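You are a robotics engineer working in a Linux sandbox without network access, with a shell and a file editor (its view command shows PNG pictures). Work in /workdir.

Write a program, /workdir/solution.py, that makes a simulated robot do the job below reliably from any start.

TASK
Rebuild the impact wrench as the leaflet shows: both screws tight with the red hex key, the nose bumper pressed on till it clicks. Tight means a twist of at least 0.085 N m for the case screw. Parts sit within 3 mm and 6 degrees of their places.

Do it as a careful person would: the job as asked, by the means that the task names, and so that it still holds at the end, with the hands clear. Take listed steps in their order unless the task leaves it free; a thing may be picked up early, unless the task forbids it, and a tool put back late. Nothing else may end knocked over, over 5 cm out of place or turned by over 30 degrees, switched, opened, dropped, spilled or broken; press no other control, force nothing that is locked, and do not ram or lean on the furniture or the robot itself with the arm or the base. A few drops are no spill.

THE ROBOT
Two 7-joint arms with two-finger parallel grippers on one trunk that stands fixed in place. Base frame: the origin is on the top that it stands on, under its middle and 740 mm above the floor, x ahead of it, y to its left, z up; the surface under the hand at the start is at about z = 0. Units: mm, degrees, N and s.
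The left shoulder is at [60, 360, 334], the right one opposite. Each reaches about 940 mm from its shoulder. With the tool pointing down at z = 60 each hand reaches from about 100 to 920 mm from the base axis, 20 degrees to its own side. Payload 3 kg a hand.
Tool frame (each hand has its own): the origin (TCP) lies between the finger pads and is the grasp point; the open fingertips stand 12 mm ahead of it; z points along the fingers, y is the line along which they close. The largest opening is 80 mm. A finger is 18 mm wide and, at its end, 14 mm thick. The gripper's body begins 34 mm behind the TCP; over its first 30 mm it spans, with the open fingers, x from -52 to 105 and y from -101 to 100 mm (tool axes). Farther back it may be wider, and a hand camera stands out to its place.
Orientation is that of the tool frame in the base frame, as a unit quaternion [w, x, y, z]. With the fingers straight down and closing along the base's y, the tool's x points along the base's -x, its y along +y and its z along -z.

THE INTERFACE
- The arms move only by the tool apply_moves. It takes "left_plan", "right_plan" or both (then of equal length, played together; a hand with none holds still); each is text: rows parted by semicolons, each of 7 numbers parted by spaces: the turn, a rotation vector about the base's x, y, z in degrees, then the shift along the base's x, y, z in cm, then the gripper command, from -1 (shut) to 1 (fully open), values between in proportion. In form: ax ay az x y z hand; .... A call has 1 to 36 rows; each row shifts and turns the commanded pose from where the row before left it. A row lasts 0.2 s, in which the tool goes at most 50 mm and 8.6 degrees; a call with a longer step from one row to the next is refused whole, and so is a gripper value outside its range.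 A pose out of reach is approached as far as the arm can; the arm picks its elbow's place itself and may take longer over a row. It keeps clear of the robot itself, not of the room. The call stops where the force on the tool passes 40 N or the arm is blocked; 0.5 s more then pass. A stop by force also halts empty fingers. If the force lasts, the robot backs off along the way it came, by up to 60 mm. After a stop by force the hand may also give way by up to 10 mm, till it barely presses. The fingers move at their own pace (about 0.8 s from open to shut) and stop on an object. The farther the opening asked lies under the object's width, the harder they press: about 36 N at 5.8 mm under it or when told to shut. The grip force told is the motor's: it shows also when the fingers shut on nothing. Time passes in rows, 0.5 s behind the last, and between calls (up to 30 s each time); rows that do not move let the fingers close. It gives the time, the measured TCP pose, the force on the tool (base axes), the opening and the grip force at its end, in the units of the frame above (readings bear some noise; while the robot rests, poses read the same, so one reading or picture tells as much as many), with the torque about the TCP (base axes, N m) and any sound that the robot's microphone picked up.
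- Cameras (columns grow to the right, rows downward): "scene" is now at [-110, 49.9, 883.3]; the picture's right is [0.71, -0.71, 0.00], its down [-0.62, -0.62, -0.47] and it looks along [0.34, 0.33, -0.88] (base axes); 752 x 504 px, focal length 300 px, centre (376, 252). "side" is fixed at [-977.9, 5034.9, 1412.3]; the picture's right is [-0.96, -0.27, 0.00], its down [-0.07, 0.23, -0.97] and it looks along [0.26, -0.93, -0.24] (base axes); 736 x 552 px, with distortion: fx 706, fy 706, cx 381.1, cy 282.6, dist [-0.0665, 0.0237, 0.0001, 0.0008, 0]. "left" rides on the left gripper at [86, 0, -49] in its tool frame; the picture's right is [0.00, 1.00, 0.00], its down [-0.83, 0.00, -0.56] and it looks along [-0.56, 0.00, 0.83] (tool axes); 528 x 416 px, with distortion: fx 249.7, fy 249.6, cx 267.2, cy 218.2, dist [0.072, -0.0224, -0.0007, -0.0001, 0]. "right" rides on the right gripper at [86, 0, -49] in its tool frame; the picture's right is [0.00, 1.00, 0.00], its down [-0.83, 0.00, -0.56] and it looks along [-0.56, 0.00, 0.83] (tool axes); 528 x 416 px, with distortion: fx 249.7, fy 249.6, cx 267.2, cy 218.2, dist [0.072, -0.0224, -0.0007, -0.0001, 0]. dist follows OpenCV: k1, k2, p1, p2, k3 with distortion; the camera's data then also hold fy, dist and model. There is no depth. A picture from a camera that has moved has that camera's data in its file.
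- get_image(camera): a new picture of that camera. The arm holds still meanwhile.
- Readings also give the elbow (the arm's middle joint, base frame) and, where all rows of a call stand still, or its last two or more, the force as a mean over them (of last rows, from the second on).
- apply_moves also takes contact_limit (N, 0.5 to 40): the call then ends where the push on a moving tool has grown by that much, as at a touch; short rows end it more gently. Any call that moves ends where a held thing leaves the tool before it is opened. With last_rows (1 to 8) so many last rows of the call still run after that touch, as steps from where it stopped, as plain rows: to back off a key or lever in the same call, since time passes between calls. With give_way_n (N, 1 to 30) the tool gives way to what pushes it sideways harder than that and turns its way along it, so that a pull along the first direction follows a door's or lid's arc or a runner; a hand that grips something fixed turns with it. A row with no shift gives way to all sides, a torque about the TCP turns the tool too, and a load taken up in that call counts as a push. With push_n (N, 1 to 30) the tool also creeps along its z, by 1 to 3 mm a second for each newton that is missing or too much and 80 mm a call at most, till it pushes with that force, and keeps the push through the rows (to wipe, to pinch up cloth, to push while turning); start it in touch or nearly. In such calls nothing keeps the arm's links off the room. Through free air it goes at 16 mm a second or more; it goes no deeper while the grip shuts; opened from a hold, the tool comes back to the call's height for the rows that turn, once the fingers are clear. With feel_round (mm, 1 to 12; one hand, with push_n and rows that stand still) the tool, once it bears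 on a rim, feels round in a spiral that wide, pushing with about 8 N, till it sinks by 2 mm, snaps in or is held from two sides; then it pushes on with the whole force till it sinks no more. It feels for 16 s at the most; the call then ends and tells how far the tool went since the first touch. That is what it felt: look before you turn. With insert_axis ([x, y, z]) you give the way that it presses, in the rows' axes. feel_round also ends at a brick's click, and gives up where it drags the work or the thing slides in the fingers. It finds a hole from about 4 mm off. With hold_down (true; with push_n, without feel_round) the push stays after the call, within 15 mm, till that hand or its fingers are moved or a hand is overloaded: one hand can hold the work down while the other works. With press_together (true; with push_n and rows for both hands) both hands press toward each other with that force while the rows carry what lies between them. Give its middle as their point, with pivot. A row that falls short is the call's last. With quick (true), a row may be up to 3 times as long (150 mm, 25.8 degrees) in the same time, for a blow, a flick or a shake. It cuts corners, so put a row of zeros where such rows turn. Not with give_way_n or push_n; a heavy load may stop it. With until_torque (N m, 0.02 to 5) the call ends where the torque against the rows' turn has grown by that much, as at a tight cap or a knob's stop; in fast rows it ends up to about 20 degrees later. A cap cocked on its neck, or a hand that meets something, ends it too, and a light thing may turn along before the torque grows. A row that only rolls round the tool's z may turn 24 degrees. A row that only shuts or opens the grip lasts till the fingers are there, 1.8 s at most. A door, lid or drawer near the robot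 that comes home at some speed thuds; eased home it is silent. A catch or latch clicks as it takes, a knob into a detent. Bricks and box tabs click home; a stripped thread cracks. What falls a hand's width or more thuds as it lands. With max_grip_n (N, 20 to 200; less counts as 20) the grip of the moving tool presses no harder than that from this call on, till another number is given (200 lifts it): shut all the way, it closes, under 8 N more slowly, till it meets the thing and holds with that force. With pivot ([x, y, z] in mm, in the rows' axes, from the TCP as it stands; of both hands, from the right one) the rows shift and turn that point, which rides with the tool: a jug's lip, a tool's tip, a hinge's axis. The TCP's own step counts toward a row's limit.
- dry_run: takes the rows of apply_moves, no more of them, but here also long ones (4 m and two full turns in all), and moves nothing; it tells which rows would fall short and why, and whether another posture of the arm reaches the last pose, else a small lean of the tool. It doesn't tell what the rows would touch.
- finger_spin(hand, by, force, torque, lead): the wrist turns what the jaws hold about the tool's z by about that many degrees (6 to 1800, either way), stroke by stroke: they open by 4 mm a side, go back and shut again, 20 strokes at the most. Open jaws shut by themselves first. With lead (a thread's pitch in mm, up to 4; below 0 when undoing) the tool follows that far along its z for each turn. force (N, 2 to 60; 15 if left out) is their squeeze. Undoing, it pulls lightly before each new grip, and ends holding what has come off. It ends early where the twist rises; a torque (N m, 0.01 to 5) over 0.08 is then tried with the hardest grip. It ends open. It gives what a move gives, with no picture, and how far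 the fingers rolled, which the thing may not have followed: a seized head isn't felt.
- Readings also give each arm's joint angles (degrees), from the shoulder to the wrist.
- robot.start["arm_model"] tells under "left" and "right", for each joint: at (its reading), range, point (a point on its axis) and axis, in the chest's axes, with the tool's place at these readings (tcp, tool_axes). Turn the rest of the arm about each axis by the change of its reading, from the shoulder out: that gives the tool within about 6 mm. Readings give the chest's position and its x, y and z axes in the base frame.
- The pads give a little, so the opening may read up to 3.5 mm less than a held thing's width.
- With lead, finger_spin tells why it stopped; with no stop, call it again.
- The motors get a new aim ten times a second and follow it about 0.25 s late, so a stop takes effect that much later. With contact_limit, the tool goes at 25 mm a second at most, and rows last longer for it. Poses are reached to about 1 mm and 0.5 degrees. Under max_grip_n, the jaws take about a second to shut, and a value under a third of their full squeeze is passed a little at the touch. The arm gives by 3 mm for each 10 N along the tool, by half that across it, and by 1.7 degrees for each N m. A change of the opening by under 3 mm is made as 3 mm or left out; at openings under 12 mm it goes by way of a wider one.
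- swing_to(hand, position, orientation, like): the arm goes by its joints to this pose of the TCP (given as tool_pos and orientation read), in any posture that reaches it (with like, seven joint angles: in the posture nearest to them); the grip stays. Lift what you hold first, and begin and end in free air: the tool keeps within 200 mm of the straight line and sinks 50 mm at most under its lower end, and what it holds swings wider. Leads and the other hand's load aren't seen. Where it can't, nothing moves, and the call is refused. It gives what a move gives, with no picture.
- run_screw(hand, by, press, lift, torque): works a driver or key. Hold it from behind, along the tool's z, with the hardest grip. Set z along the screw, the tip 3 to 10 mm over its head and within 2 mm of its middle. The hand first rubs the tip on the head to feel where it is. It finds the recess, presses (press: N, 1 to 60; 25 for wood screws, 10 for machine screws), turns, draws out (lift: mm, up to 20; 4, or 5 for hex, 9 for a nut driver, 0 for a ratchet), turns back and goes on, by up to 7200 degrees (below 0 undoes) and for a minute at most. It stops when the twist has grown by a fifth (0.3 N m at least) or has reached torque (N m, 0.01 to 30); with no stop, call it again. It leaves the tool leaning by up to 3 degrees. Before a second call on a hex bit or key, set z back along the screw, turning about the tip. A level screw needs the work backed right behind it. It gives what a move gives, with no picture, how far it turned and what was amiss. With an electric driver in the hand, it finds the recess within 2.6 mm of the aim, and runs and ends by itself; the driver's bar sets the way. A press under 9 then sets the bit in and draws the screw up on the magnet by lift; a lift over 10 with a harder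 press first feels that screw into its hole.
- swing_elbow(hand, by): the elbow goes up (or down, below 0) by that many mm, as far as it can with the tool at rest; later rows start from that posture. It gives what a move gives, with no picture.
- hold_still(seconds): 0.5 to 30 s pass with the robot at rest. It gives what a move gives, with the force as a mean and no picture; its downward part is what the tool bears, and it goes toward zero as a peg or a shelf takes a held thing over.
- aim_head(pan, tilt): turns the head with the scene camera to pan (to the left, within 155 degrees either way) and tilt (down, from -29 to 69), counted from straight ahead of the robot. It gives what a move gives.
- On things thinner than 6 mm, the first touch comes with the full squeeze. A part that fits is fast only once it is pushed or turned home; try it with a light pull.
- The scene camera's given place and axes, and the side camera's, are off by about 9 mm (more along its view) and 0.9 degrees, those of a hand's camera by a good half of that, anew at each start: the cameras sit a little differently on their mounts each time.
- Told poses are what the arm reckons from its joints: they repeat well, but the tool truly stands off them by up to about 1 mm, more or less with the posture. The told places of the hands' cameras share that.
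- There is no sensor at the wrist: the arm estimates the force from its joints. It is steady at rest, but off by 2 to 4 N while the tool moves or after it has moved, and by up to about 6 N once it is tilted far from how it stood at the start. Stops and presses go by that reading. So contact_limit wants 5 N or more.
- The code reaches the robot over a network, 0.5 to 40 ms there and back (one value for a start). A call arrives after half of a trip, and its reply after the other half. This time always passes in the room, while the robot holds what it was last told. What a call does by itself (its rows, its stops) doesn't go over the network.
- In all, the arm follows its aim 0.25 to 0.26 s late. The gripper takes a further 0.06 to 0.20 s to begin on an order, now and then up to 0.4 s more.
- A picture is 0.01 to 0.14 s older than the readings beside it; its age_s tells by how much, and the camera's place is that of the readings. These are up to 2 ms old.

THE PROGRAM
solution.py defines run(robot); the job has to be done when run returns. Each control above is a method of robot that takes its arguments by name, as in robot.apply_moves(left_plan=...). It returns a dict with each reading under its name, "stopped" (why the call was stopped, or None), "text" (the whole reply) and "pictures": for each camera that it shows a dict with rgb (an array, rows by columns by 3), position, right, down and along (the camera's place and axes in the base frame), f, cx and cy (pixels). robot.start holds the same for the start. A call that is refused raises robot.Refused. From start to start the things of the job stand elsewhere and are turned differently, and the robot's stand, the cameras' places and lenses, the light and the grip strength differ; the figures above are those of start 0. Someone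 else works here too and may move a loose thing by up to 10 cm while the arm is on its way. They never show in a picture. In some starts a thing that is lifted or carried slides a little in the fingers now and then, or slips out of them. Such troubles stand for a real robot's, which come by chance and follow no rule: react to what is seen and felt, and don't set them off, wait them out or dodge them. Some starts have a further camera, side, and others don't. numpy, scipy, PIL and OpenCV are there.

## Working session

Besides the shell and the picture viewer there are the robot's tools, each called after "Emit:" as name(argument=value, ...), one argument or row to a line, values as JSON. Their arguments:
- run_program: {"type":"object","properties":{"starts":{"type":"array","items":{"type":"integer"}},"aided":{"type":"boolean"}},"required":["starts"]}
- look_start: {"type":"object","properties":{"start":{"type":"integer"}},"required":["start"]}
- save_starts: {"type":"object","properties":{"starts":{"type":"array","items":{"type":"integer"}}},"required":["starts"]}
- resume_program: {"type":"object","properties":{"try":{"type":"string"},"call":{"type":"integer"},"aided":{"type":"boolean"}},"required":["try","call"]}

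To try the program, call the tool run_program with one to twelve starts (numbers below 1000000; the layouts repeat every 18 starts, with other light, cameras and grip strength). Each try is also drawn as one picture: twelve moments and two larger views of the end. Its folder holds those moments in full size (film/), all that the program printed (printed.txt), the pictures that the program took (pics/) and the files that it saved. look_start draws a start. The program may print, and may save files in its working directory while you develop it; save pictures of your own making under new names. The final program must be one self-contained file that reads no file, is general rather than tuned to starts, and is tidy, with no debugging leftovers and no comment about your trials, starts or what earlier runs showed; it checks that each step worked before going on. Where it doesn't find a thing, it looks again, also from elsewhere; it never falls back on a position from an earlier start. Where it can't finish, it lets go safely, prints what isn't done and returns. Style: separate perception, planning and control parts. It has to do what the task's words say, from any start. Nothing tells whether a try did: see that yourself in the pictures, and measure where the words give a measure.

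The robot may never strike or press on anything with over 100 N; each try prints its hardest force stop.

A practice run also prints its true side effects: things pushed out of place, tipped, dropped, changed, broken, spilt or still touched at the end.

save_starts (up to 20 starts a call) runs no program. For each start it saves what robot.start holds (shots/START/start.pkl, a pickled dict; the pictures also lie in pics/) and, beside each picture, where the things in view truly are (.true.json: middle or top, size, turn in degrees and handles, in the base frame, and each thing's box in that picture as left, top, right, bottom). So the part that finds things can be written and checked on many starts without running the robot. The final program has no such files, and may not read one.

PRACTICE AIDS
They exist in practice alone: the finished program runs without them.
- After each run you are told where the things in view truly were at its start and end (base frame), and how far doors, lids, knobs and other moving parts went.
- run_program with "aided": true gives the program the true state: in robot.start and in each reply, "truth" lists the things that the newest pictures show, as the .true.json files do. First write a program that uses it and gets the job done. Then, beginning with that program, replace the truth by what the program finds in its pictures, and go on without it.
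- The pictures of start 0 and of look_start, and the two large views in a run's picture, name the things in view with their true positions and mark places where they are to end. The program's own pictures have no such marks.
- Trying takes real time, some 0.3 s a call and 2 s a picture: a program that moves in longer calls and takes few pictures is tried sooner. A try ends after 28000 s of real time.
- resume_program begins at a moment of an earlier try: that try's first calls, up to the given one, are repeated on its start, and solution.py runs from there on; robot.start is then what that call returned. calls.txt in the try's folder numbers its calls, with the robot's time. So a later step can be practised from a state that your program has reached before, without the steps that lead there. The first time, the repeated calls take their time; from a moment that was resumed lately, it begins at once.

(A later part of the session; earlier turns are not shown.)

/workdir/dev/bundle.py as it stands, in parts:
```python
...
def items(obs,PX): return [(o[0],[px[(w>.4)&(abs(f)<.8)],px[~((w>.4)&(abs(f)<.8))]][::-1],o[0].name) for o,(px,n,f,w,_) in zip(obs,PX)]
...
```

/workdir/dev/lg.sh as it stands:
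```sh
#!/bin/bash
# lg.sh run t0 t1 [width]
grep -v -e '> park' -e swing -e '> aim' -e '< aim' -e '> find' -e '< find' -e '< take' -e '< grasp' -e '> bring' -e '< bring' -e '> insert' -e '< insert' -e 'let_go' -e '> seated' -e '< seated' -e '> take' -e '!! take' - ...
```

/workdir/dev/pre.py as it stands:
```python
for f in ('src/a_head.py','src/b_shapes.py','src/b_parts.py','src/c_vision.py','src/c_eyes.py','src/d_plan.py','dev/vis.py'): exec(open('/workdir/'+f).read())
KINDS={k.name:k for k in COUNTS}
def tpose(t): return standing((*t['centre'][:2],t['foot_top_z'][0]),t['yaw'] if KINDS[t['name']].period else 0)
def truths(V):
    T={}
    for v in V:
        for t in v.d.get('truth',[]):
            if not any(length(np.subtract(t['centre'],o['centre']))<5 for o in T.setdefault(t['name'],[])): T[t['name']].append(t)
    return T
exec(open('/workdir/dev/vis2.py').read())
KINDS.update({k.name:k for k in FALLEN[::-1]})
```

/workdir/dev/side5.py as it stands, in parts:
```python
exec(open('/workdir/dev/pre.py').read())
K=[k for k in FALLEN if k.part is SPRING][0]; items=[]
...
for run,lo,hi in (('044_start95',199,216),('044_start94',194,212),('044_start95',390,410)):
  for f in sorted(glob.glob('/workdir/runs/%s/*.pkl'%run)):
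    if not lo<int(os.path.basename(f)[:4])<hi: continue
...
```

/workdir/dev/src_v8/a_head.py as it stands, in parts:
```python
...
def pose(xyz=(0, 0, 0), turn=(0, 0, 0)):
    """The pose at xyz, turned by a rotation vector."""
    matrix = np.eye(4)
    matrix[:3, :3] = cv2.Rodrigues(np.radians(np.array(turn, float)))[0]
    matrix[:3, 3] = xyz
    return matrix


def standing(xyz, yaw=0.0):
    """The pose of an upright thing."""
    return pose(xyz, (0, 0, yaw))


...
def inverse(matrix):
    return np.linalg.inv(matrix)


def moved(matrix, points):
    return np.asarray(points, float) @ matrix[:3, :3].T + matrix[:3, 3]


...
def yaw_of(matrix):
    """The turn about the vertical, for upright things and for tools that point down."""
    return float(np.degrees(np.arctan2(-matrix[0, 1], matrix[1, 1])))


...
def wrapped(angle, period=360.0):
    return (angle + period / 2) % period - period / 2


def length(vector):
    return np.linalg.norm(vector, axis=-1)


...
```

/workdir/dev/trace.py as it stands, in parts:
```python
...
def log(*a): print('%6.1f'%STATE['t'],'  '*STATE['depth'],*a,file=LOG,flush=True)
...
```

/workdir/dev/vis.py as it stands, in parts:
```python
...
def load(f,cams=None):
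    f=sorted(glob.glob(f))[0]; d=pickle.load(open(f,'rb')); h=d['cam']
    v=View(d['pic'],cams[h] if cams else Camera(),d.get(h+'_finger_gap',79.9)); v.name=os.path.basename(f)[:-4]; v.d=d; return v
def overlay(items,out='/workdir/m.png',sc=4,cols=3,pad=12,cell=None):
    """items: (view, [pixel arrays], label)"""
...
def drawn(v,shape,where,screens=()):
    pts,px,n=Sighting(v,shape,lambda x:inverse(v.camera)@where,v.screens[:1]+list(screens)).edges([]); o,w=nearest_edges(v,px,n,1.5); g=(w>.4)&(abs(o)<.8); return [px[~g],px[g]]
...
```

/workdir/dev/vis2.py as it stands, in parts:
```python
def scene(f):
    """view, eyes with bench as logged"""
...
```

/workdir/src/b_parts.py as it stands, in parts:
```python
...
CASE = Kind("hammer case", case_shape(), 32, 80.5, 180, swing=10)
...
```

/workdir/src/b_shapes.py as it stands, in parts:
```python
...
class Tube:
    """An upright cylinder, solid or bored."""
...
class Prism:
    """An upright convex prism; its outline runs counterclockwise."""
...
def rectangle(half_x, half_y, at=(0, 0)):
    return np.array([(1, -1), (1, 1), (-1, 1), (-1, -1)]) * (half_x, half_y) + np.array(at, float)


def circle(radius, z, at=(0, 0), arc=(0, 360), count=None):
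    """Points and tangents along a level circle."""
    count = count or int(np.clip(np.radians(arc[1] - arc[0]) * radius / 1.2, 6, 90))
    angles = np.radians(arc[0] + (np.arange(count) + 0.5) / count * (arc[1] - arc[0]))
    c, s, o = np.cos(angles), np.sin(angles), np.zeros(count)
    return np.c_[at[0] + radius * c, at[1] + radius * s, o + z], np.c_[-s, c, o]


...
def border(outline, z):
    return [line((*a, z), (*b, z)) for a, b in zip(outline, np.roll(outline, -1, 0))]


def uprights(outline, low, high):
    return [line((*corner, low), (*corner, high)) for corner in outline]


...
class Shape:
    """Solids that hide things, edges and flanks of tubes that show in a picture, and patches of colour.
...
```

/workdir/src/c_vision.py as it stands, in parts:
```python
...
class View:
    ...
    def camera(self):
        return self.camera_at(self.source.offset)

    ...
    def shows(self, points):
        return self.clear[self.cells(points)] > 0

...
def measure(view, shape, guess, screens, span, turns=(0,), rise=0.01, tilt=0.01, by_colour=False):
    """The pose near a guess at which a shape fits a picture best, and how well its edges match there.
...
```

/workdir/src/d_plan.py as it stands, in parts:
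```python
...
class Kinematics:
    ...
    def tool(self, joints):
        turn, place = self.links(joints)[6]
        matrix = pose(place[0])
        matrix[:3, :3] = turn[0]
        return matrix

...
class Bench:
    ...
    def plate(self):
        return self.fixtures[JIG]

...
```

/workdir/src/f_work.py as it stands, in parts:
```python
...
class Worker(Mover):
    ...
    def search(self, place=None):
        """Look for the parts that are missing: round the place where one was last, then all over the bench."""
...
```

```bash
cd /workdir; cat > dev/rs4.py <<'EOF'
import glob,re,sys,collections,numpy as np
rows=[]; tot=[]
for f in sorted(glob.glob('/workdir/runs/*/log.txt')):
    run=f.split('/')[3]
    if run[:3]<sys.argv[1]: continue
    pre=None; cur=None
    for l in open(f):
        if '> tighten' in l: cur=[]; tot.append((run,cur))
        m=re.search(r'apply (\w) <(\S+) (\S+) (\S+) y(\S+) t(\S+)>',l)
        if m: pre=float(m[6])
        m=re.search(r'run_s (\w) <(\S+) (\S+) (\S+) y(\S+) t(\S+)>.*turned: (\S+)(.*)',l)
        if m and cur is not None:
            why=m[8]; w='T' if 'twist' in why else 'NR' if 'no recess' in why else 'LEFT' if 'left its' in why else 'SLID' if 'slid off' in why else 'NT' if 'no touch' in why else 'ok' if not why.strip() else 'other'
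            rows.append((pre,w,float(m[7]))); cur.append((pre,w,float(m[7])))
for lo,hi in ((0,1),(1,2),(2,3),(3,4.5),(4.5,20)):
    R=[r for r in rows if lo<=r[0]<hi]; c=collections.Counter(r[1] for r in R)
    print(lo,hi,len(R),dict(c),'mean ok turn %.0f'%np.mean([r[2] for r in R if r[1]=='ok'] or [0]))
print(' '.join('%s:%d/%.0f/%.1f'%(r[9:],len(c),sum(x[2] for x in c),max(x[0] for x in c)) for r,c in tot if c))
EOF
python3 dev/rs4.py 031
```

```text
0 1 138 {'ok': 62, 'T': 30, 'LEFT': 1, 'SLID': 4, 'NR': 37, 'NT': 3, 'other': 1} mean ok turn 389
1 2 82 {'T': 29, 'SLID': 2, 'NR': 12, 'ok': 37, 'LEFT': 1, 'other': 1} mean ok turn 467
2 3 44 {'SLID': 1, 'ok': 24, 'T': 9, 'NR': 10} mean ok turn 392
3 4.5 55 {'T': 14, 'SLID': 3, 'NT': 2, 'ok': 12, 'NR': 7, 'LEFT': 1, 'other': 16} mean ok turn 464
4.5 20 42 {'SLID': 3, 'T': 13, 'NT': 8, 'NR': 2, 'ok': 15, 'other': 1} mean ok turn 373
54:3/1551/0.8 54:3/42/4.9 55:1/27/1.6 55:2/56/1.8 56:3/990/0.8 56:4/1045/0.8 57:12/798/8.3 58:4/1652/2.4 58:4/1251/0.9 60:5/1337/1.0 60:5/1446/3.6 54:3/1458/0.7 54:3/1712/1.7 55:7/1614/4.8 55:7/1750/5.4 57:7/1543/2.1 57:6/309/3.6 59:8/1959/5.9 59:5/1638/3.2 61:16/2055/5.5 61:5/1059/6.1 62:6/1582/1.8 62:4/1382/0.7 66:4/1277/1.0 66:8/1318/2.6 67:13/1631/4.5 67:15/1627/5.9 68:6/1406/2.5 68:4/1360/1.9 69:8/1298/1.0 69:6/1638/2.5 71:8/1427/2.7 71:6/1793/5.0 73:9/1841/4.3 73:5/1443/5.8 74:9/1194/1.0 74:5/786/0.6 76:5/1321/1.2 76:6/1300/1.5 90:10/2095/1.6 90:22/1388/4.7 95:5/1520/0.9 95:5/1169/3.0 108:5/1300/1.1 108:4/1286/1.1 109:7/1835/2.9 109:5/1738/5.8 111:4/1168/1.3 111:7/1421/1.9 113:13/1938/5.2 113:5/1551/5.8 116:7/1349/3.8 116:7/2011/1.3 117:5/995/2.5 117:10/2479/5.9
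```

```bash
cd /workdir; cat > dev/ayaw.py <<'EOF'
exec(open('/workdir/dev/pre.py').read())
sq=rectangle(6.3,6.3)
SQ=Shape([Prism(sq,35.3,49),Tube(9.25,30,35.3)],border(sq,48.2)+uprights(sq,35.3,48)+[circle(9.25,35.3)],turns=(0,1))
for run in sys.argv[1:]:
    out=[]
    for f in sorted(glob.glob('/workdir/runs/%s/*.pkl'%run)):
        d=pickle.load(open(f,'rb')); A=[p for n,p,fit in d['things'] if 'anvil' in n and fit]
        if not A: continue
        v,E,H=scene(f); top=moved(A[0],(0,0,48))
        if length(v.camera[:3,3]-top)>190 or not v.shows(top[None]).all(): continue
        scr=[(H.load.kind.shape,v.tool@inverse(H.load.grip))] if H.load else []
        g=standing((*E.bench.plate[:2,3],131),0)
        w,m=measure(v,SQ,g,scr,3,range(-45,45,5))
        if m>0.45: out.append('%s:%.0f'%(v.name[1:4]+v.name[5:-4].replace('aim_','').replace('_','')[:4],wrapped(yaw_of(w),90)))
    print(run,' '.join(out))
EOF
python3 dev/ayaw.py 045_start108 045_start117 040_start73 040_start74 040_start76 040_start90 | cut -c1-700
```

```text
045_start108 352wa:-3 354wa:-1 361se:-1 388inse:0 394se:13 413s:-14 420se:13 448se:9 472aim:11 479draw:11 492aim:-41 512aim:13 532aim:13 539draw:13 550aim:9 552aim:10 559draw:4 562draw:8 579draw:12 582draw:5 592aim:13 599draw:11 602draw:14 612aim:13 619draw:12 632aim:12 677bu:15 679bu:13 692pres:15 698se:15
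045_start117 332wa:1 334wa:1 341se:0 368se:2 388s:-14 395se:-1 414s:2 416s:2 423se:19 475aim:20 482draw:21 485draw:21 493aim:8 495aim:20 502draw:20 505draw:20 513aim:19 515aim:20 522draw:21 525draw:20 533aim:19 535aim:20 542draw:18 553aim:19 555aim:20 562draw:19 575aim:20 595aim:18 602draw:20 605draw:20 615aim:20 622draw:20 635aim:19 642draw:20 655aim:19 662draw:20 675aim:19 682draw:22 695aim:18 702draw:18 738aim:19 740aim:22 760aim:20 767draw:19 770draw:21 780aim:21 860bu:20 862bu:20 871pres:20 877se:21
040_start73 393wa:1 395wa:2 402se:0 429se:1 449s:10 457se:-1 477s:0 479s:2 486se:3 537aim:1 539aim:1 546draw:10 559aim:1 577aim:12 579aim:1 598aim:-2 600aim:2 620aim:1 640aim:-1 647draw:2 650draw:3 658aim:-2 660aim:1 667draw:1 670draw:1 678aim:0 680aim:1 687draw:-3 698aim:-2 700aim:2 720aim:2 740aim:1 760aim:3 780aim:1 787draw:1 790draw:3 824aim:5 833draw:1 903bu:1 905bu:2 915pres:1 921se:3
040_start74 296wa:1 298wa:2 305se:1 332se:1 355s:5 362se:14 382s:20 389se:1 409aim:-1 429aim:-0 449aim:0 469aim:-0 489aim:0 509aim:0 516draw:-3 529aim:-0 549aim:1 569aim:1 589aim:1 609aim:12 669aim:10 676draw:2 696draw:1 733bu:1 735bu:2 744pres:-0 749se:1
040_start76 272wa:1 274wa:-6 281se:3 308se:2 328s:5 335se:3 364se:1 382aim:1 389draw:0 392draw:-2 402aim:2 409draw:-3 412draw:2 422aim:2 429draw:4 432draw:5 442aim:2 449draw:3 462aim:4 489draw:9 502aim:3 509draw:3 520aim:9 522aim:2 542aim:16 562aim:6 582aim:16 627bu:3 629bu:3 638pres:1 643se:1
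040_start90 328wa:1 337se:-0 366inse:-11 372se:13 391s:21 398se:14 416s:1 423se:12 441aim:23 461aim:13 481aim:15 501aim:16 508draw:12 521aim:11 541aim:12 561aim:13 568draw:12 581aim:13 601aim:14 608draw:12 621aim:12 628draw:16 631draw:18 651draw:9 661aim:13 681aim:13 688draw:13 701aim:12 708draw:13 721aim:13 741aim:12 761aim:11 771draw:14 779aim:14 781aim:13 788draw:10 799aim:15 801aim:13 808draw:13 819aim:13 821aim:14 828draw:13 839aim:15 841aim:13 848draw:14 859aim:15 861aim:13 868draw:14 879aim:14 881aim:13 888draw:14 899aim:15 901aim:13 908draw:12 919aim:14 921aim:13 928draw:14 939aim:14 941aim:13 948draw:15 959aim:17 961aim:13 968draw:17 979aim:15 981aim:13 988draw:13 999aim:14 001aim:1
```

```bash
cd /workdir; bash dev/lg.sh 045_start108 500 680 150 | grep -v -e WAY -e LEVEL | cut -c1-130 | sed -n 14,100p
```

```text
523 M square drive anvil m0.55 [0.5 0.3 -0.4 0 0 0.5] 
525 #355 r <283.8 148.8 191.5 y149.1 t0.7> F [-0.8 -1.6 -0.9] gap 34.8 
530 #356 r <283.9 149.3 150.2 y149.1 t0.7> F [-1.7 -1.3 1.4] gap 34.8 {cl: 6} T
531 #357 r <283.9 149.3 150.3 y149.1 t0.7> F [-1.6 -1.1 0.8] gap 43.9 
532 #358 r <283.7 149.1 165.1 y149.1 t0.7> F [0.1 -2.2 -0.4] gap 43.9 
533 #360 r <284.4 148.4 216.9 y149.1 t0.7> F [-0.5 0.3 -0.2] gap 43.9 
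533 M thrust washer m0.76 [1 -0.7 0.2 0.7 -0.4 0 ] 
533 > fit hammer case seat<0 0 0 y90 t0>
533 > grasp case<380.6 449.9 0 y45 t0> Reach(left <380.6 449.9 92.5 y45 t0> hover65 c53 q[-16 -17 1 168 0 29 29.])
546 #367 l <381.3 449.5 157.8 y45 t0.3> F [0.2 1 -1.4] gap 48.2 
546 M hammer case m0.72 [0 -0.1 0 0 0 -0.3] 
548 #369 l <381 450.1 132.7 y44.7 t0.1> F [-1.2 0.2 -1.6] gap 48.2 
548 M hammer case m0.72 [0 0 0 0 0 0.] 
550 #372 l <380.7 450.2 91.7 y44.7 t0.3> F [0 -0.2 0.1] gap 48.2 {cl: 8} 
552 #373 l <380.6 450.2 91.7 y44.7 t0.1> F [0 0.1 -0.1] gap 31.7 
552 #374 l <380.6 450 95.8 y44.7 t0.3> F [-0.1 -0.2 -2.7] gap 31.7 
554 #376 l <380.2 450.2 211.1 y44.7 t0.3> F [-1.1 -0.5 -3.6] gap 31.7 
559 #378 l <285.1 150.4 294.7 y-89.8 t0.3> F [-0.4 -0.5 -3.6] gap 31.7 
560 grip m0.74 [0.2 -0.2 0.4 0 0.2 0.1] 
560 M fixture m0.84 [0.2 0.8 0 0 0 0.4] <285.3 151.2 70 y0.7 t0>
561 #382 l <285.4 150.3 276.7 y-89.7 t0.3> F [-0.9 -0.9 -2.9] gap 31.7 
561 grip m0.73 [0.2 -0.2 0.4 0 0.1 0 ] 
561 M fixture m0.82 [0.4 0.7 0 0 0 0.5] <285.5 151.1 70 y0.8 t0>
562 #384 l <285.4 150.3 275.1 y-89.7 t0.3> F [-0.4 -0.7 -2 ] gap 31.7 
570 #385 l <285.6 150.1 193.4 y-89.7 t0.7> F [-1.5 0.4 -1.4] gap 31.7 {cl: 6} 
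572 #386 l <285.3 149.6 179.4 y-89.7 t0.5> F [-0.5 -0.3 -2.8] gap 31.7 {cl: 6} T
574 #387 l <285.2 150 173 y-89.7 t0.6> F [-0.9 -0.1 -1.9] gap 31.7 {push: 7} 
574 grip m0.78 [0.1 -0.1 0.4 0.2 -0.1 0 ] 
583 #389 l <283.7 153.1 162.1 y-88.5 t1> F [-0.4 -3.3 -2.5] gap 31.7 {push: 10, feel: 3} went: [-2, 4, 0.5] | : it sank and bears 
584 #390 l <283.7 153.1 162.1 y-88.5 t1> F [-0.2 -0.5 -0.9] gap 39.6 
585 #391 l <283.4 153.6 176.5 y-88.5 t1> F [0.5 -0.2 -0.4] gap 39.6 
586 #393 l <283.7 154 217.6 y-88.5 t1> F [-1 0.2 -1.3] gap 39.6 
586 M hammer case m0.70 [0.6 0.5 0.2 0.1 -0.1 0.2] 
586 > fit case screw seat<41 0 5.5 y0 t0>
586 > grasp screw<226.2 -35.7 4 y0 t0> Reach(left <224.7 -33.1 79 y-60 t0> hover72 c40 q[94 -1 -27 151 -1 30 8.])
594 #397 l <224.8 -33.6 150.9 y-60.1 t0.3> F [0 0.3 -1.9] gap 25.7 
594 M case screw m0.77 [-0.9 1 0 0 0 0 ] 
596 #399 l <223.4 -31.6 126.2 y-60.1 t0.4> F [-0.9 0 0.2] gap 25.7 
596 M case screw m0.80 [0.1 -0.1 0 0 0 0 ] 
598 #402 l <223.3 -31.5 78.9 y-60.1 t0.3> F [-0.9 0.7 0.6] gap 25.7 {cl: 8} 
600 #403 l <223.3 -31.5 79 y-60.1 t0.3> F [-0.9 0.5 0.6] gap 8.4 
601 #404 l <223.3 -30.6 126.5 y-60.1 t0.4> F [0.3 -0.3 -1.1] gap 8.4 
603 #406 l <223 -30.3 195 y-60.1 t0.3> F [-0.9 -0.9 -0.4] gap 8.4 
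607 #408 l <284.7 107.2 276.9 y91.8 t0.6> F [0.1 0.4 -1.7] gap 8.4 
609 grip m0.78 [0 -0.2 0.2 0.2 -0.3 0 ] 
609 M hammer case m0.69 [-0.1 -0.6 0 0 0 -0.5] 
611 #412 l <284.2 106.9 209.6 y91.1 t0.6> F [-1.5 -0.8 -0.4] gap 8.4 
611 grip m0.73 [0 -0.1 0.1 0.2 -0.3 0 ] 
611 M hammer case m0.72 [-0.1 0 0.1 0 0 -0.2] 
612 #414 l <285.9 107.3 207.5 y91.6 t0.6> F [-2 -0.3 -0.8] gap 8.4 
619 #415 l <284.5 105.7 147.8 y91.6 t0.6> F [-0.9 -0.3 -0.3] gap 8.4 {cl: 6} 
620 #416 l <284.5 105.6 147.8 y91.6 t0.3> F [-0.7 -0.3 -0.9] gap 18.5 
621 #417 l <283.5 105.6 163.1 y91.8 t0.3> F [-0.6 0.1 0.2] gap 18.5 
622 #419 l <283.3 105.7 217.6 y91.6 t0.3> F [-0.9 0.5 -0.9] gap 18.5 
622 M case screw m0.66 [0.7 -0.2 0 0 0.2 0 ] 
622 > fit case screw seat<-41 0 5.5 y0 t0>
622 > grasp screw<225.5 -85.6 4 y0 t0> Reach(right <227 -83 79 y-120 t0> hover72 c74 q[59 -17 0 170 0 28 -181.])
649 #425 r <227.5 -82.8 150.9 y-120.1 t0.3> F [-0.9 0.5 -1 ] gap 25.9 
649 M case screw m0.72 [0.1 0.7 0 0 0 0 ] 
650 #427 r <227 -83.1 126.6 y-120.1 t0.4> F [-1.4 0.6 0.3] gap 25.9 
650 M case screw m0.75 [0 0.2 0 0 0 0 ] 
652 #430 r <227 -81.8 79.1 y-120.1 t0.4> F [-0.8 0.6 1.5] gap 25.9 {cl: 8} 
653 #431 r <227 -81.8 79.1 y-120.1 t0.4> F [-0.8 0.7 1.8] gap 8.4 
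655 #432 r <226.9 -81.9 126.1 y-120.1 t0.4> F [-0.4 0.7 0.6] gap 8.4 
656 #434 r <226.3 -81.9 195 y-120.1 t0.4> F [-0.4 0.1 -0.8] gap 8.4 
661 #436 r <283.4 196.7 278 y-88.1 t0.6> F [-1.7 -0.4 0.4] gap 8.4 
662 grip m0.72 [-0.1 -0.1 0.1 0.2 -0.1 0 ] 
662 M hammer case m0.64 [0.3 -1.4 -0.6 0 0 0.3] 
665 #440 r <283.3 195.5 210.1 y-88.2 t0.4> F [-0.7 0.2 1 ] gap 8.4 
665 grip m0.69 [0 -0.1 0.1 0.2 -0.2 0 ] 
665 M hammer case m0.66 [0 -1.3 -0.6 0 0 0.1] 
666 #442 r <283.1 195.3 208 y-88.1 t1.1> F [-0.4 0.6 0 ] gap 8.4 
672 #443 r <284.7 195.3 147.8 y-88.1 t0.8> F [-0.9 0.1 -1 ] gap 8.4 {cl: 6} 
674 #444 r <284.7 195.3 147.7 y-88.1 t0.8> F [-0.8 -0.1 -0.9] gap 18.5 
675 #445 r <284.1 195.1 162.5 y-88.1 t0.7> F [-1.1 0.1 -0.3] gap 18.5 
676 #447 r <284.1 195.3 217 y-88.2 t0.8> F [-1.3 0.2 -0.3] gap 18.5 
676 M case screw m0.56 [0.5 -0.6 0.1 0.3 0.2 0 ] 
676 > tighten seat<41 0 71 y0 t0>
676 > grasp key<223.8 -160.3 4 y0.4 t0> Reach(left <223.8 -160.3 114 y-179.6 t0> hover72 c24 q[81 11 -9 128 3 41 -109.])
```

```bash
cd /workdir; cat > dev/ins.py <<'EOF'
import glob,re,sys,collections
st=collections.defaultdict(list)
for f in sorted(glob.glob('/workdir/runs/*/log.txt')):
    run=f.split('/')[3]
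    if run[:3]<sys.argv[1]: continue
    kind=None; cur=None
    for l in open(f):
        m=re.search(r'> fit (.*) seat',l)
        if m: kind=m[1].split()[-1]
        if '> tighten' in l: kind=None
        if '> press' in l: kind='bumper'
        if '> insert' in l and kind: cur=[run[9:]]; st[kind].append(cur)
        if '< insert' in l or '!! insert' in l: cur=None
        if cur is not None:
            m=re.search(r'apply \w <\S+ \S+ (\S+)',l)
            if m and "feel_round" in l: cur.append('F')
            elif m and "push_n" in l: cur.append('p')
            if '> draw_out' in l: cur.append('OUT')
for k,v in st.items(): print(k,len(v),' '.join(c[0]+':'+''.join(c[1:]) for c in v if len(c)>1))
EOF
python3 dev/ins.py 033; bash dev/lg.sh 045_start117 560 582 150 | grep -v -e WAY -e LEVEL | cut -c1-130; bash dev/lg.sh 040_start90 400 560 150 | grep -A22 'grasp case' | tail -12 | cut -c1-130
```

```text
gear 99 54:pF 55:p 63:p 69:p 70:p 73:pF 73:p 75:pF 75:pF 88:pF 88:p 90:p 108:pF 108:pF 109:pF
spindle 37 73:pFOUTpFOUTpFOUT 73:pFOUTpFOUTpFOUT 73:pF
seat 31 
spring 37 95:pFOUTpFOUTpFOUT 95:pFOUTpFOUTpFOUT
hammer 37 
anvil 28 
washer 28 
case 25 68:p 90:pF 108:pF
screw 51 54:pF
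bumper 21 109:p
561 #408 l <227.3 -329.3 197.4 y-119.8 t20.1> F [0.2 -0.3 -0.3] gap 8.1 
565 #410 l <285.8 -146.8 278.4 y90.3 t20.4> F [0.2 -0.4 0.7] gap 8.1 
568 grip m0.77 [-0.1 0.4 0.3 -0.5 -0.4 0 ] 
568 M hammer case m0.66 [-0.1 -0.2 0 0 0 -0.1] 
570 #415 l <285.4 -146.9 211.5 y90.4 t19.9> F [1.4 0 0.2] gap 8.1 
570 grip m0.71 [0 0.4 0.3 -0.6 -0.1 0 ] 
570 M hammer case m0.69 [-0.2 -0.3 0.1 0 0 0 ] 
571 #417 l <285.5 -148.1 209.8 y90.4 t19.9> F [1.1 -0.2 0 ] gap 8.1 
578 #418 l <285.6 -148 150.7 y90.4 t19.9> F [1.2 -0.5 0.7] gap 8.1 {cl: 6} 
579 #419 l <285.6 -148 150.7 y90.4 t19.9> F [1.5 -0.3 0.5] gap 18.1 
580 #420 l <285.5 -148.6 166 y90.4 t19.9> F [2.1 0.2 -0.9] gap 18.1 
581 #422 l <285.5 -148.4 217.1 y90.4 t19.9> F [1.6 -1.3 -0.4] gap 18.1 
581 M case screw m0.62 [-0.8 0.9 0.2 -0.3 -0.4 0 ] 
581 > tighten seat<41 0 71 y0 t0>
581 > make_room key<226.1 -409.2 4 y-0.3 t0> seat<284.8 -59.2 141 y90.6 t0> []
581 > grasp key<226.1 -409.2 4 y-0.3 t0> Reach(right <232.8 -409.2 116.8 y-0.3 t45> hover72 c103 q[-6 -8 -2 156 -6 77 -4.])
546 > fit hammer case seat<0 0 0 y90 t0>
546 > grasp case<420.8 502.6 0 y15.9 t0> Reach(left <420.8 502.6 92.5 y-119.1 t0> hover65 c27 q[-28 -8 7 158 2 29 -142.])
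551 #345 l <421.4 502.7 157.6 y-119.2 t0.1> F [-1 0.2 -1.4] gap 47.5 
551 M hammer case m0.59 [-0.3 -0.3 0 0 0 0.1] 
553 #347 l <420.1 501.7 132.3 y-118.7 t0.1> F [-1 0.9 -1.5] gap 47.5 
553 M hammer case m0.64 [0.2 0.2 0 0 0 0.1] 
555 #350 l <420.1 502.8 92.4 y-118.7 t0.1> F [0.5 0.5 0 ] gap 47.5 {cl: 8} 
556 #351 l <420.1 502.7 92.4 y-119.1 t0.2> F [0.7 -0.1 -0.1] gap 31.8 
557 #352 l <419.6 502.8 96.6 y-119.1 t0.1> F [0.1 -0.1 -4 ] gap 31.8 
559 #354 l <418.9 502.6 212.8 y-119.1 t0.1> F [-0.7 0.6 -4 ] gap 31.8 
559 WAY 2 [71 -26 -6 6 -3 20 -39.]
559 LEVEL 6 2 dq71
```

```bash
cd /workdir; cat > dev/ins2.py <<'EOF'
import glob,re,sys,collections,numpy as np
for f in sorted(glob.glob('/workdir/runs/*/log.txt')):
    run=f.split('/')[3]
    if run[:3]<sys.argv[1]: continue
    kind=None; S={}; ev=''; H={}; fx=None; side=''
    for l in open(f):
        m=re.search(r'> fit (.*) seat',l)
        if m: kind=m[1].split()[-1]
        if '> tighten' in l: break
        m=re.search(r'> insert (\w)',l)
        if m: side=m[1]
        m=re.search(r'< seated <(\S+) (\S+)',l)
        if m: S[kind]=np.array([float(m[1]),float(m[2])]); H[kind]=side
        m=re.search(r'measure fixture.*<(\S+) (\S+)',l)
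        if m and kind=='case': fx=np.array([float(m[1]),float(m[2])])
        if kind=='case' and 'apply' in l: ev+='F' if 'feel_round' in l else 'p' if 'push_n' in l else ''
    if 'case' in S and 'anvil' in S:
        c=np.array([285,round(S['case'][1]/50)*50])
        print(run[9:],' '.join('%s%s %.1f,%.1f'%(k[:2],H[k],*(S[k]-c)) for k in ('spindle','hammer','anvil','washer','case') if k in S),'pl %.1f,%.1f'%tuple(fx-c),ev)
EOF
python3 dev/ins2.py 033
```

```text
54 spl 0.4,0.7 har -1.3,1.1 anl -2.0,-0.5 war -0.9,0.3 cal -1.6,0.7 pl 0.4,0.1 
55 spr 0.1,-0.7 har -0.3,-0.1 anr 0.1,-0.1 wal 1.2,0.4 cal 0.6,1.3 pl 0.6,1.6 
57 spr -0.1,0.2 har 0.9,0.4 anr -0.1,1.3 war 0.6,0.8 car 0.4,0.3 pl 0.4,-0.4 
59 spl 0.5,-1.3 hal 0.5,-0.6 anl 0.2,-0.2 wal 0.8,-1.1 cal -0.2,-0.2 pl 0.4,-0.3 
61 spl 0.1,0.1 har -0.9,0.7 anr -0.1,1.3 war 0.6,1.6 car -0.6,0.4 pl -0.4,0.2 
62 spr -1.1,1.1 har -0.6,1.4 anr -0.7,2.1 war 0.4,3.1 car -1.3,1.6 pl -0.8,1.2 
63 spr -0.9,0.8 har -0.5,-0.4 anr -0.9,-1.7 wal -2.1,-1.6 cal -0.6,-0.8 pl 0.0,0.0 
66 spr -0.3,-0.5 har -0.6,0.2 anr -1.0,-1.5 war -0.5,-2.3 cal -0.5,-0.3 pl -0.1,0.5 
67 spl 0.9,-0.3 har 0.4,-0.5 anr 0.9,-1.6 wal 2.1,-1.4 car 0.9,-1.6 pl 0.8,-1.3 
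68 spl 0.1,-0.9 har -0.2,-0.2 anl -1.5,0.0 war -2.3,-0.4 car -0.4,0.2 pl 0.0,-0.6 p
69 spl -0.3,-1.2 hal 0.1,-0.1 anl 0.2,-0.6 wal 1.1,-1.1 cal 0.3,-0.9 pl 0.2,-0.6 
71 spl 0.4,0.3 hal -0.4,0.4 anr 0.3,2.1 wal 0.0,1.6 cal 0.2,0.1 pl 0.1,0.5 
73 spr -0.2,-1.8 har -0.4,-2.3 anr -0.2,-2.1 wal -1.1,-0.5 cal -1.4,0.3 pl -1.1,0.8 
74 spl 1.5,0.2 har 0.7,0.5 anr 2.0,-0.2 war 1.6,-0.3 car 1.5,-0.2 pl 0.3,0.1 
76 spr -0.9,0.7 har -0.1,-1.1 anr -1.8,-0.9 war -0.6,-0.7 car 0.0,-0.6 pl 0.6,-0.6 
90 spl -0.1,-0.2 har -0.4,0.9 anl 0.1,2.1 war -0.9,0.8 cal 2.1,-0.3 pl 1.1,-0.4 pF
95 spl -0.4,0.4 har -0.2,1.6 anl -1.1,0.8 wal -0.7,1.0 car -0.4,0.2 pl 0.1,-0.6 
108 spl -0.1,0.6 har -0.9,-1.1 anl -1.4,-1.9 war 0.0,-1.6 cal -1.1,2.4 pl 0.5,1.1 pF
109 spr 0.5,-1.0 har -0.7,0.0 anr 0.3,-0.1 wal 1.2,0.1 cal 1.5,0.5 pl 1.1,0.1 
111 spr -0.7,-0.6 har 0.0,-0.2 anr -0.6,0.3 war -0.4,0.6 car 0.4,0.8 pl 0.5,0.2 
113 spl -0.7,0.6 har -0.5,1.1 anr 0.3,2.0 wal -0.5,1.8 cal 0.4,2.1 pl 0.3,2.0 
116 spr -0.5,0.7 har -0.4,-0.1 anr -1.7,-1.2 war -0.7,-0.3 car -0.3,-0.6 pl 0.0,-0.8 
117 spl -1.1,0.2 har 0.3,0.9 anr 0.5,-0.8 wal 0.4,-0.9 cal 0.2,-0.2 pl 0.0,-0.1 
```

```bash
cd /workdir; cat > dev/ayaw2.py <<'EOF'
exec(open('/workdir/dev/pre.py').read())
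def mk(h,top,up=True):
    sq=rectangle(h,h)
    return Shape([Prism(sq,35.3,49),Tube(9.25,30,35.3)],border(sq,top)+uprights(sq,35.3,48)*up+border(sq,35.5)*(up==2)+[circle(9.25,35.3)],turns=(0,1))
M=[mk(6.3,48.2),mk(6.3,48.8),mk(6.3,48.2,2),mk(6.1,48.6,2)]
items=[]
for run in sorted(glob.glob('/workdir/runs/03[3-9]*')+glob.glob('/workdir/runs/04*')):
    fs=sorted(glob.glob(run+'/*.pkl'))
    if not fs or 'seated' not in fs[-1] or not any('press' in f for f in fs[-3:]): continue
    f=fs[-1]; v,E,H=scene(f); T=[t for t in v.d.get('truth',[]) if 'anvil' in t['name']]
    g=standing((*[t for t in E.bench.things if t.kind is CASE][0].pose[:2,3],131),0); o=[]
    for S in M:
        w,m=measure(v,S,g,[],3,range(-45,45,5),1); o.append('%.0f/m%.2f'%(wrapped(yaw_of(w),90),m))
    if len(items)<8: items.append((v,drawn(v,S,w),run[-3:]))
    print(run[-3:],' '.join(o),'true',T and wrapped(T[0]['yaw'],90),'z%.0f yaw%.0f gap%.0f'%(v.tool[2,3],yaw_of(v.tool),v.gap))
overlay(items,cols=4,cell=280)
EOF
python3 dev/ayaw2.py
```

```text
t59 2/m0.65 1/m0.66 1/m0.65 1/m0.60 true 1.0 z200 yaw-1 gap35
t66 2/m0.56 1/m0.62 1/m0.56 -1/m0.57 true 0.0 z201 yaw121 gap35
t67 5/m0.53 -1/m0.63 1/m0.52 -3/m0.53 true 0.0 z201 yaw120 gap35
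t68 2/m0.60 2/m0.61 2/m0.55 2/m0.52 true 1.0 z200 yaw1 gap35
t69 -0/m0.59 -1/m0.67 -0/m0.57 -2/m0.59 true 0.0 z201 yaw120 gap34
t71 5/m0.54 -1/m0.63 1/m0.53 -1/m0.57 true -1.0 z198 yaw120 gap35
t73 2/m0.60 1/m0.66 2/m0.60 1/m0.58 true [] z196 yaw118 gap35
t74 1/m0.59 -0/m0.63 0/m0.53 -1/m0.54 true [] z201 yaw120 gap35
t76 8/m0.57 2/m0.65 -2/m0.55 3/m0.59 true [] z201 yaw-119 gap35
t90 13/m0.64 13/m0.68 13/m0.68 14/m0.65 true [] z202 yaw178 gap35
t95 -3/m0.56 -2/m0.64 -0/m0.55 -2/m0.55 true 0.0 z200 yaw121 gap35
108 13/m0.49 13/m0.60 13/m0.52 13/m0.63 true [] z195 yaw179 gap36
109 2/m0.58 2/m0.62 2/m0.56 3/m0.53 true [] z200 yaw-0 gap35
111 -1/m0.57 -2/m0.64 -0/m0.55 -2/m0.56 true [] z201 yaw120 gap35
113 1/m0.58 1/m0.61 1/m0.54 0/m0.51 true [] z200 yaw1 gap36
116 1/m0.57 1/m0.56 2/m0.67 1/m0.65 true [] z200 yaw-179 gap35
117 20/m0.65 20/m0.67 20/m0.66 20/m0.61 true [] z198 yaw120 gap35
```

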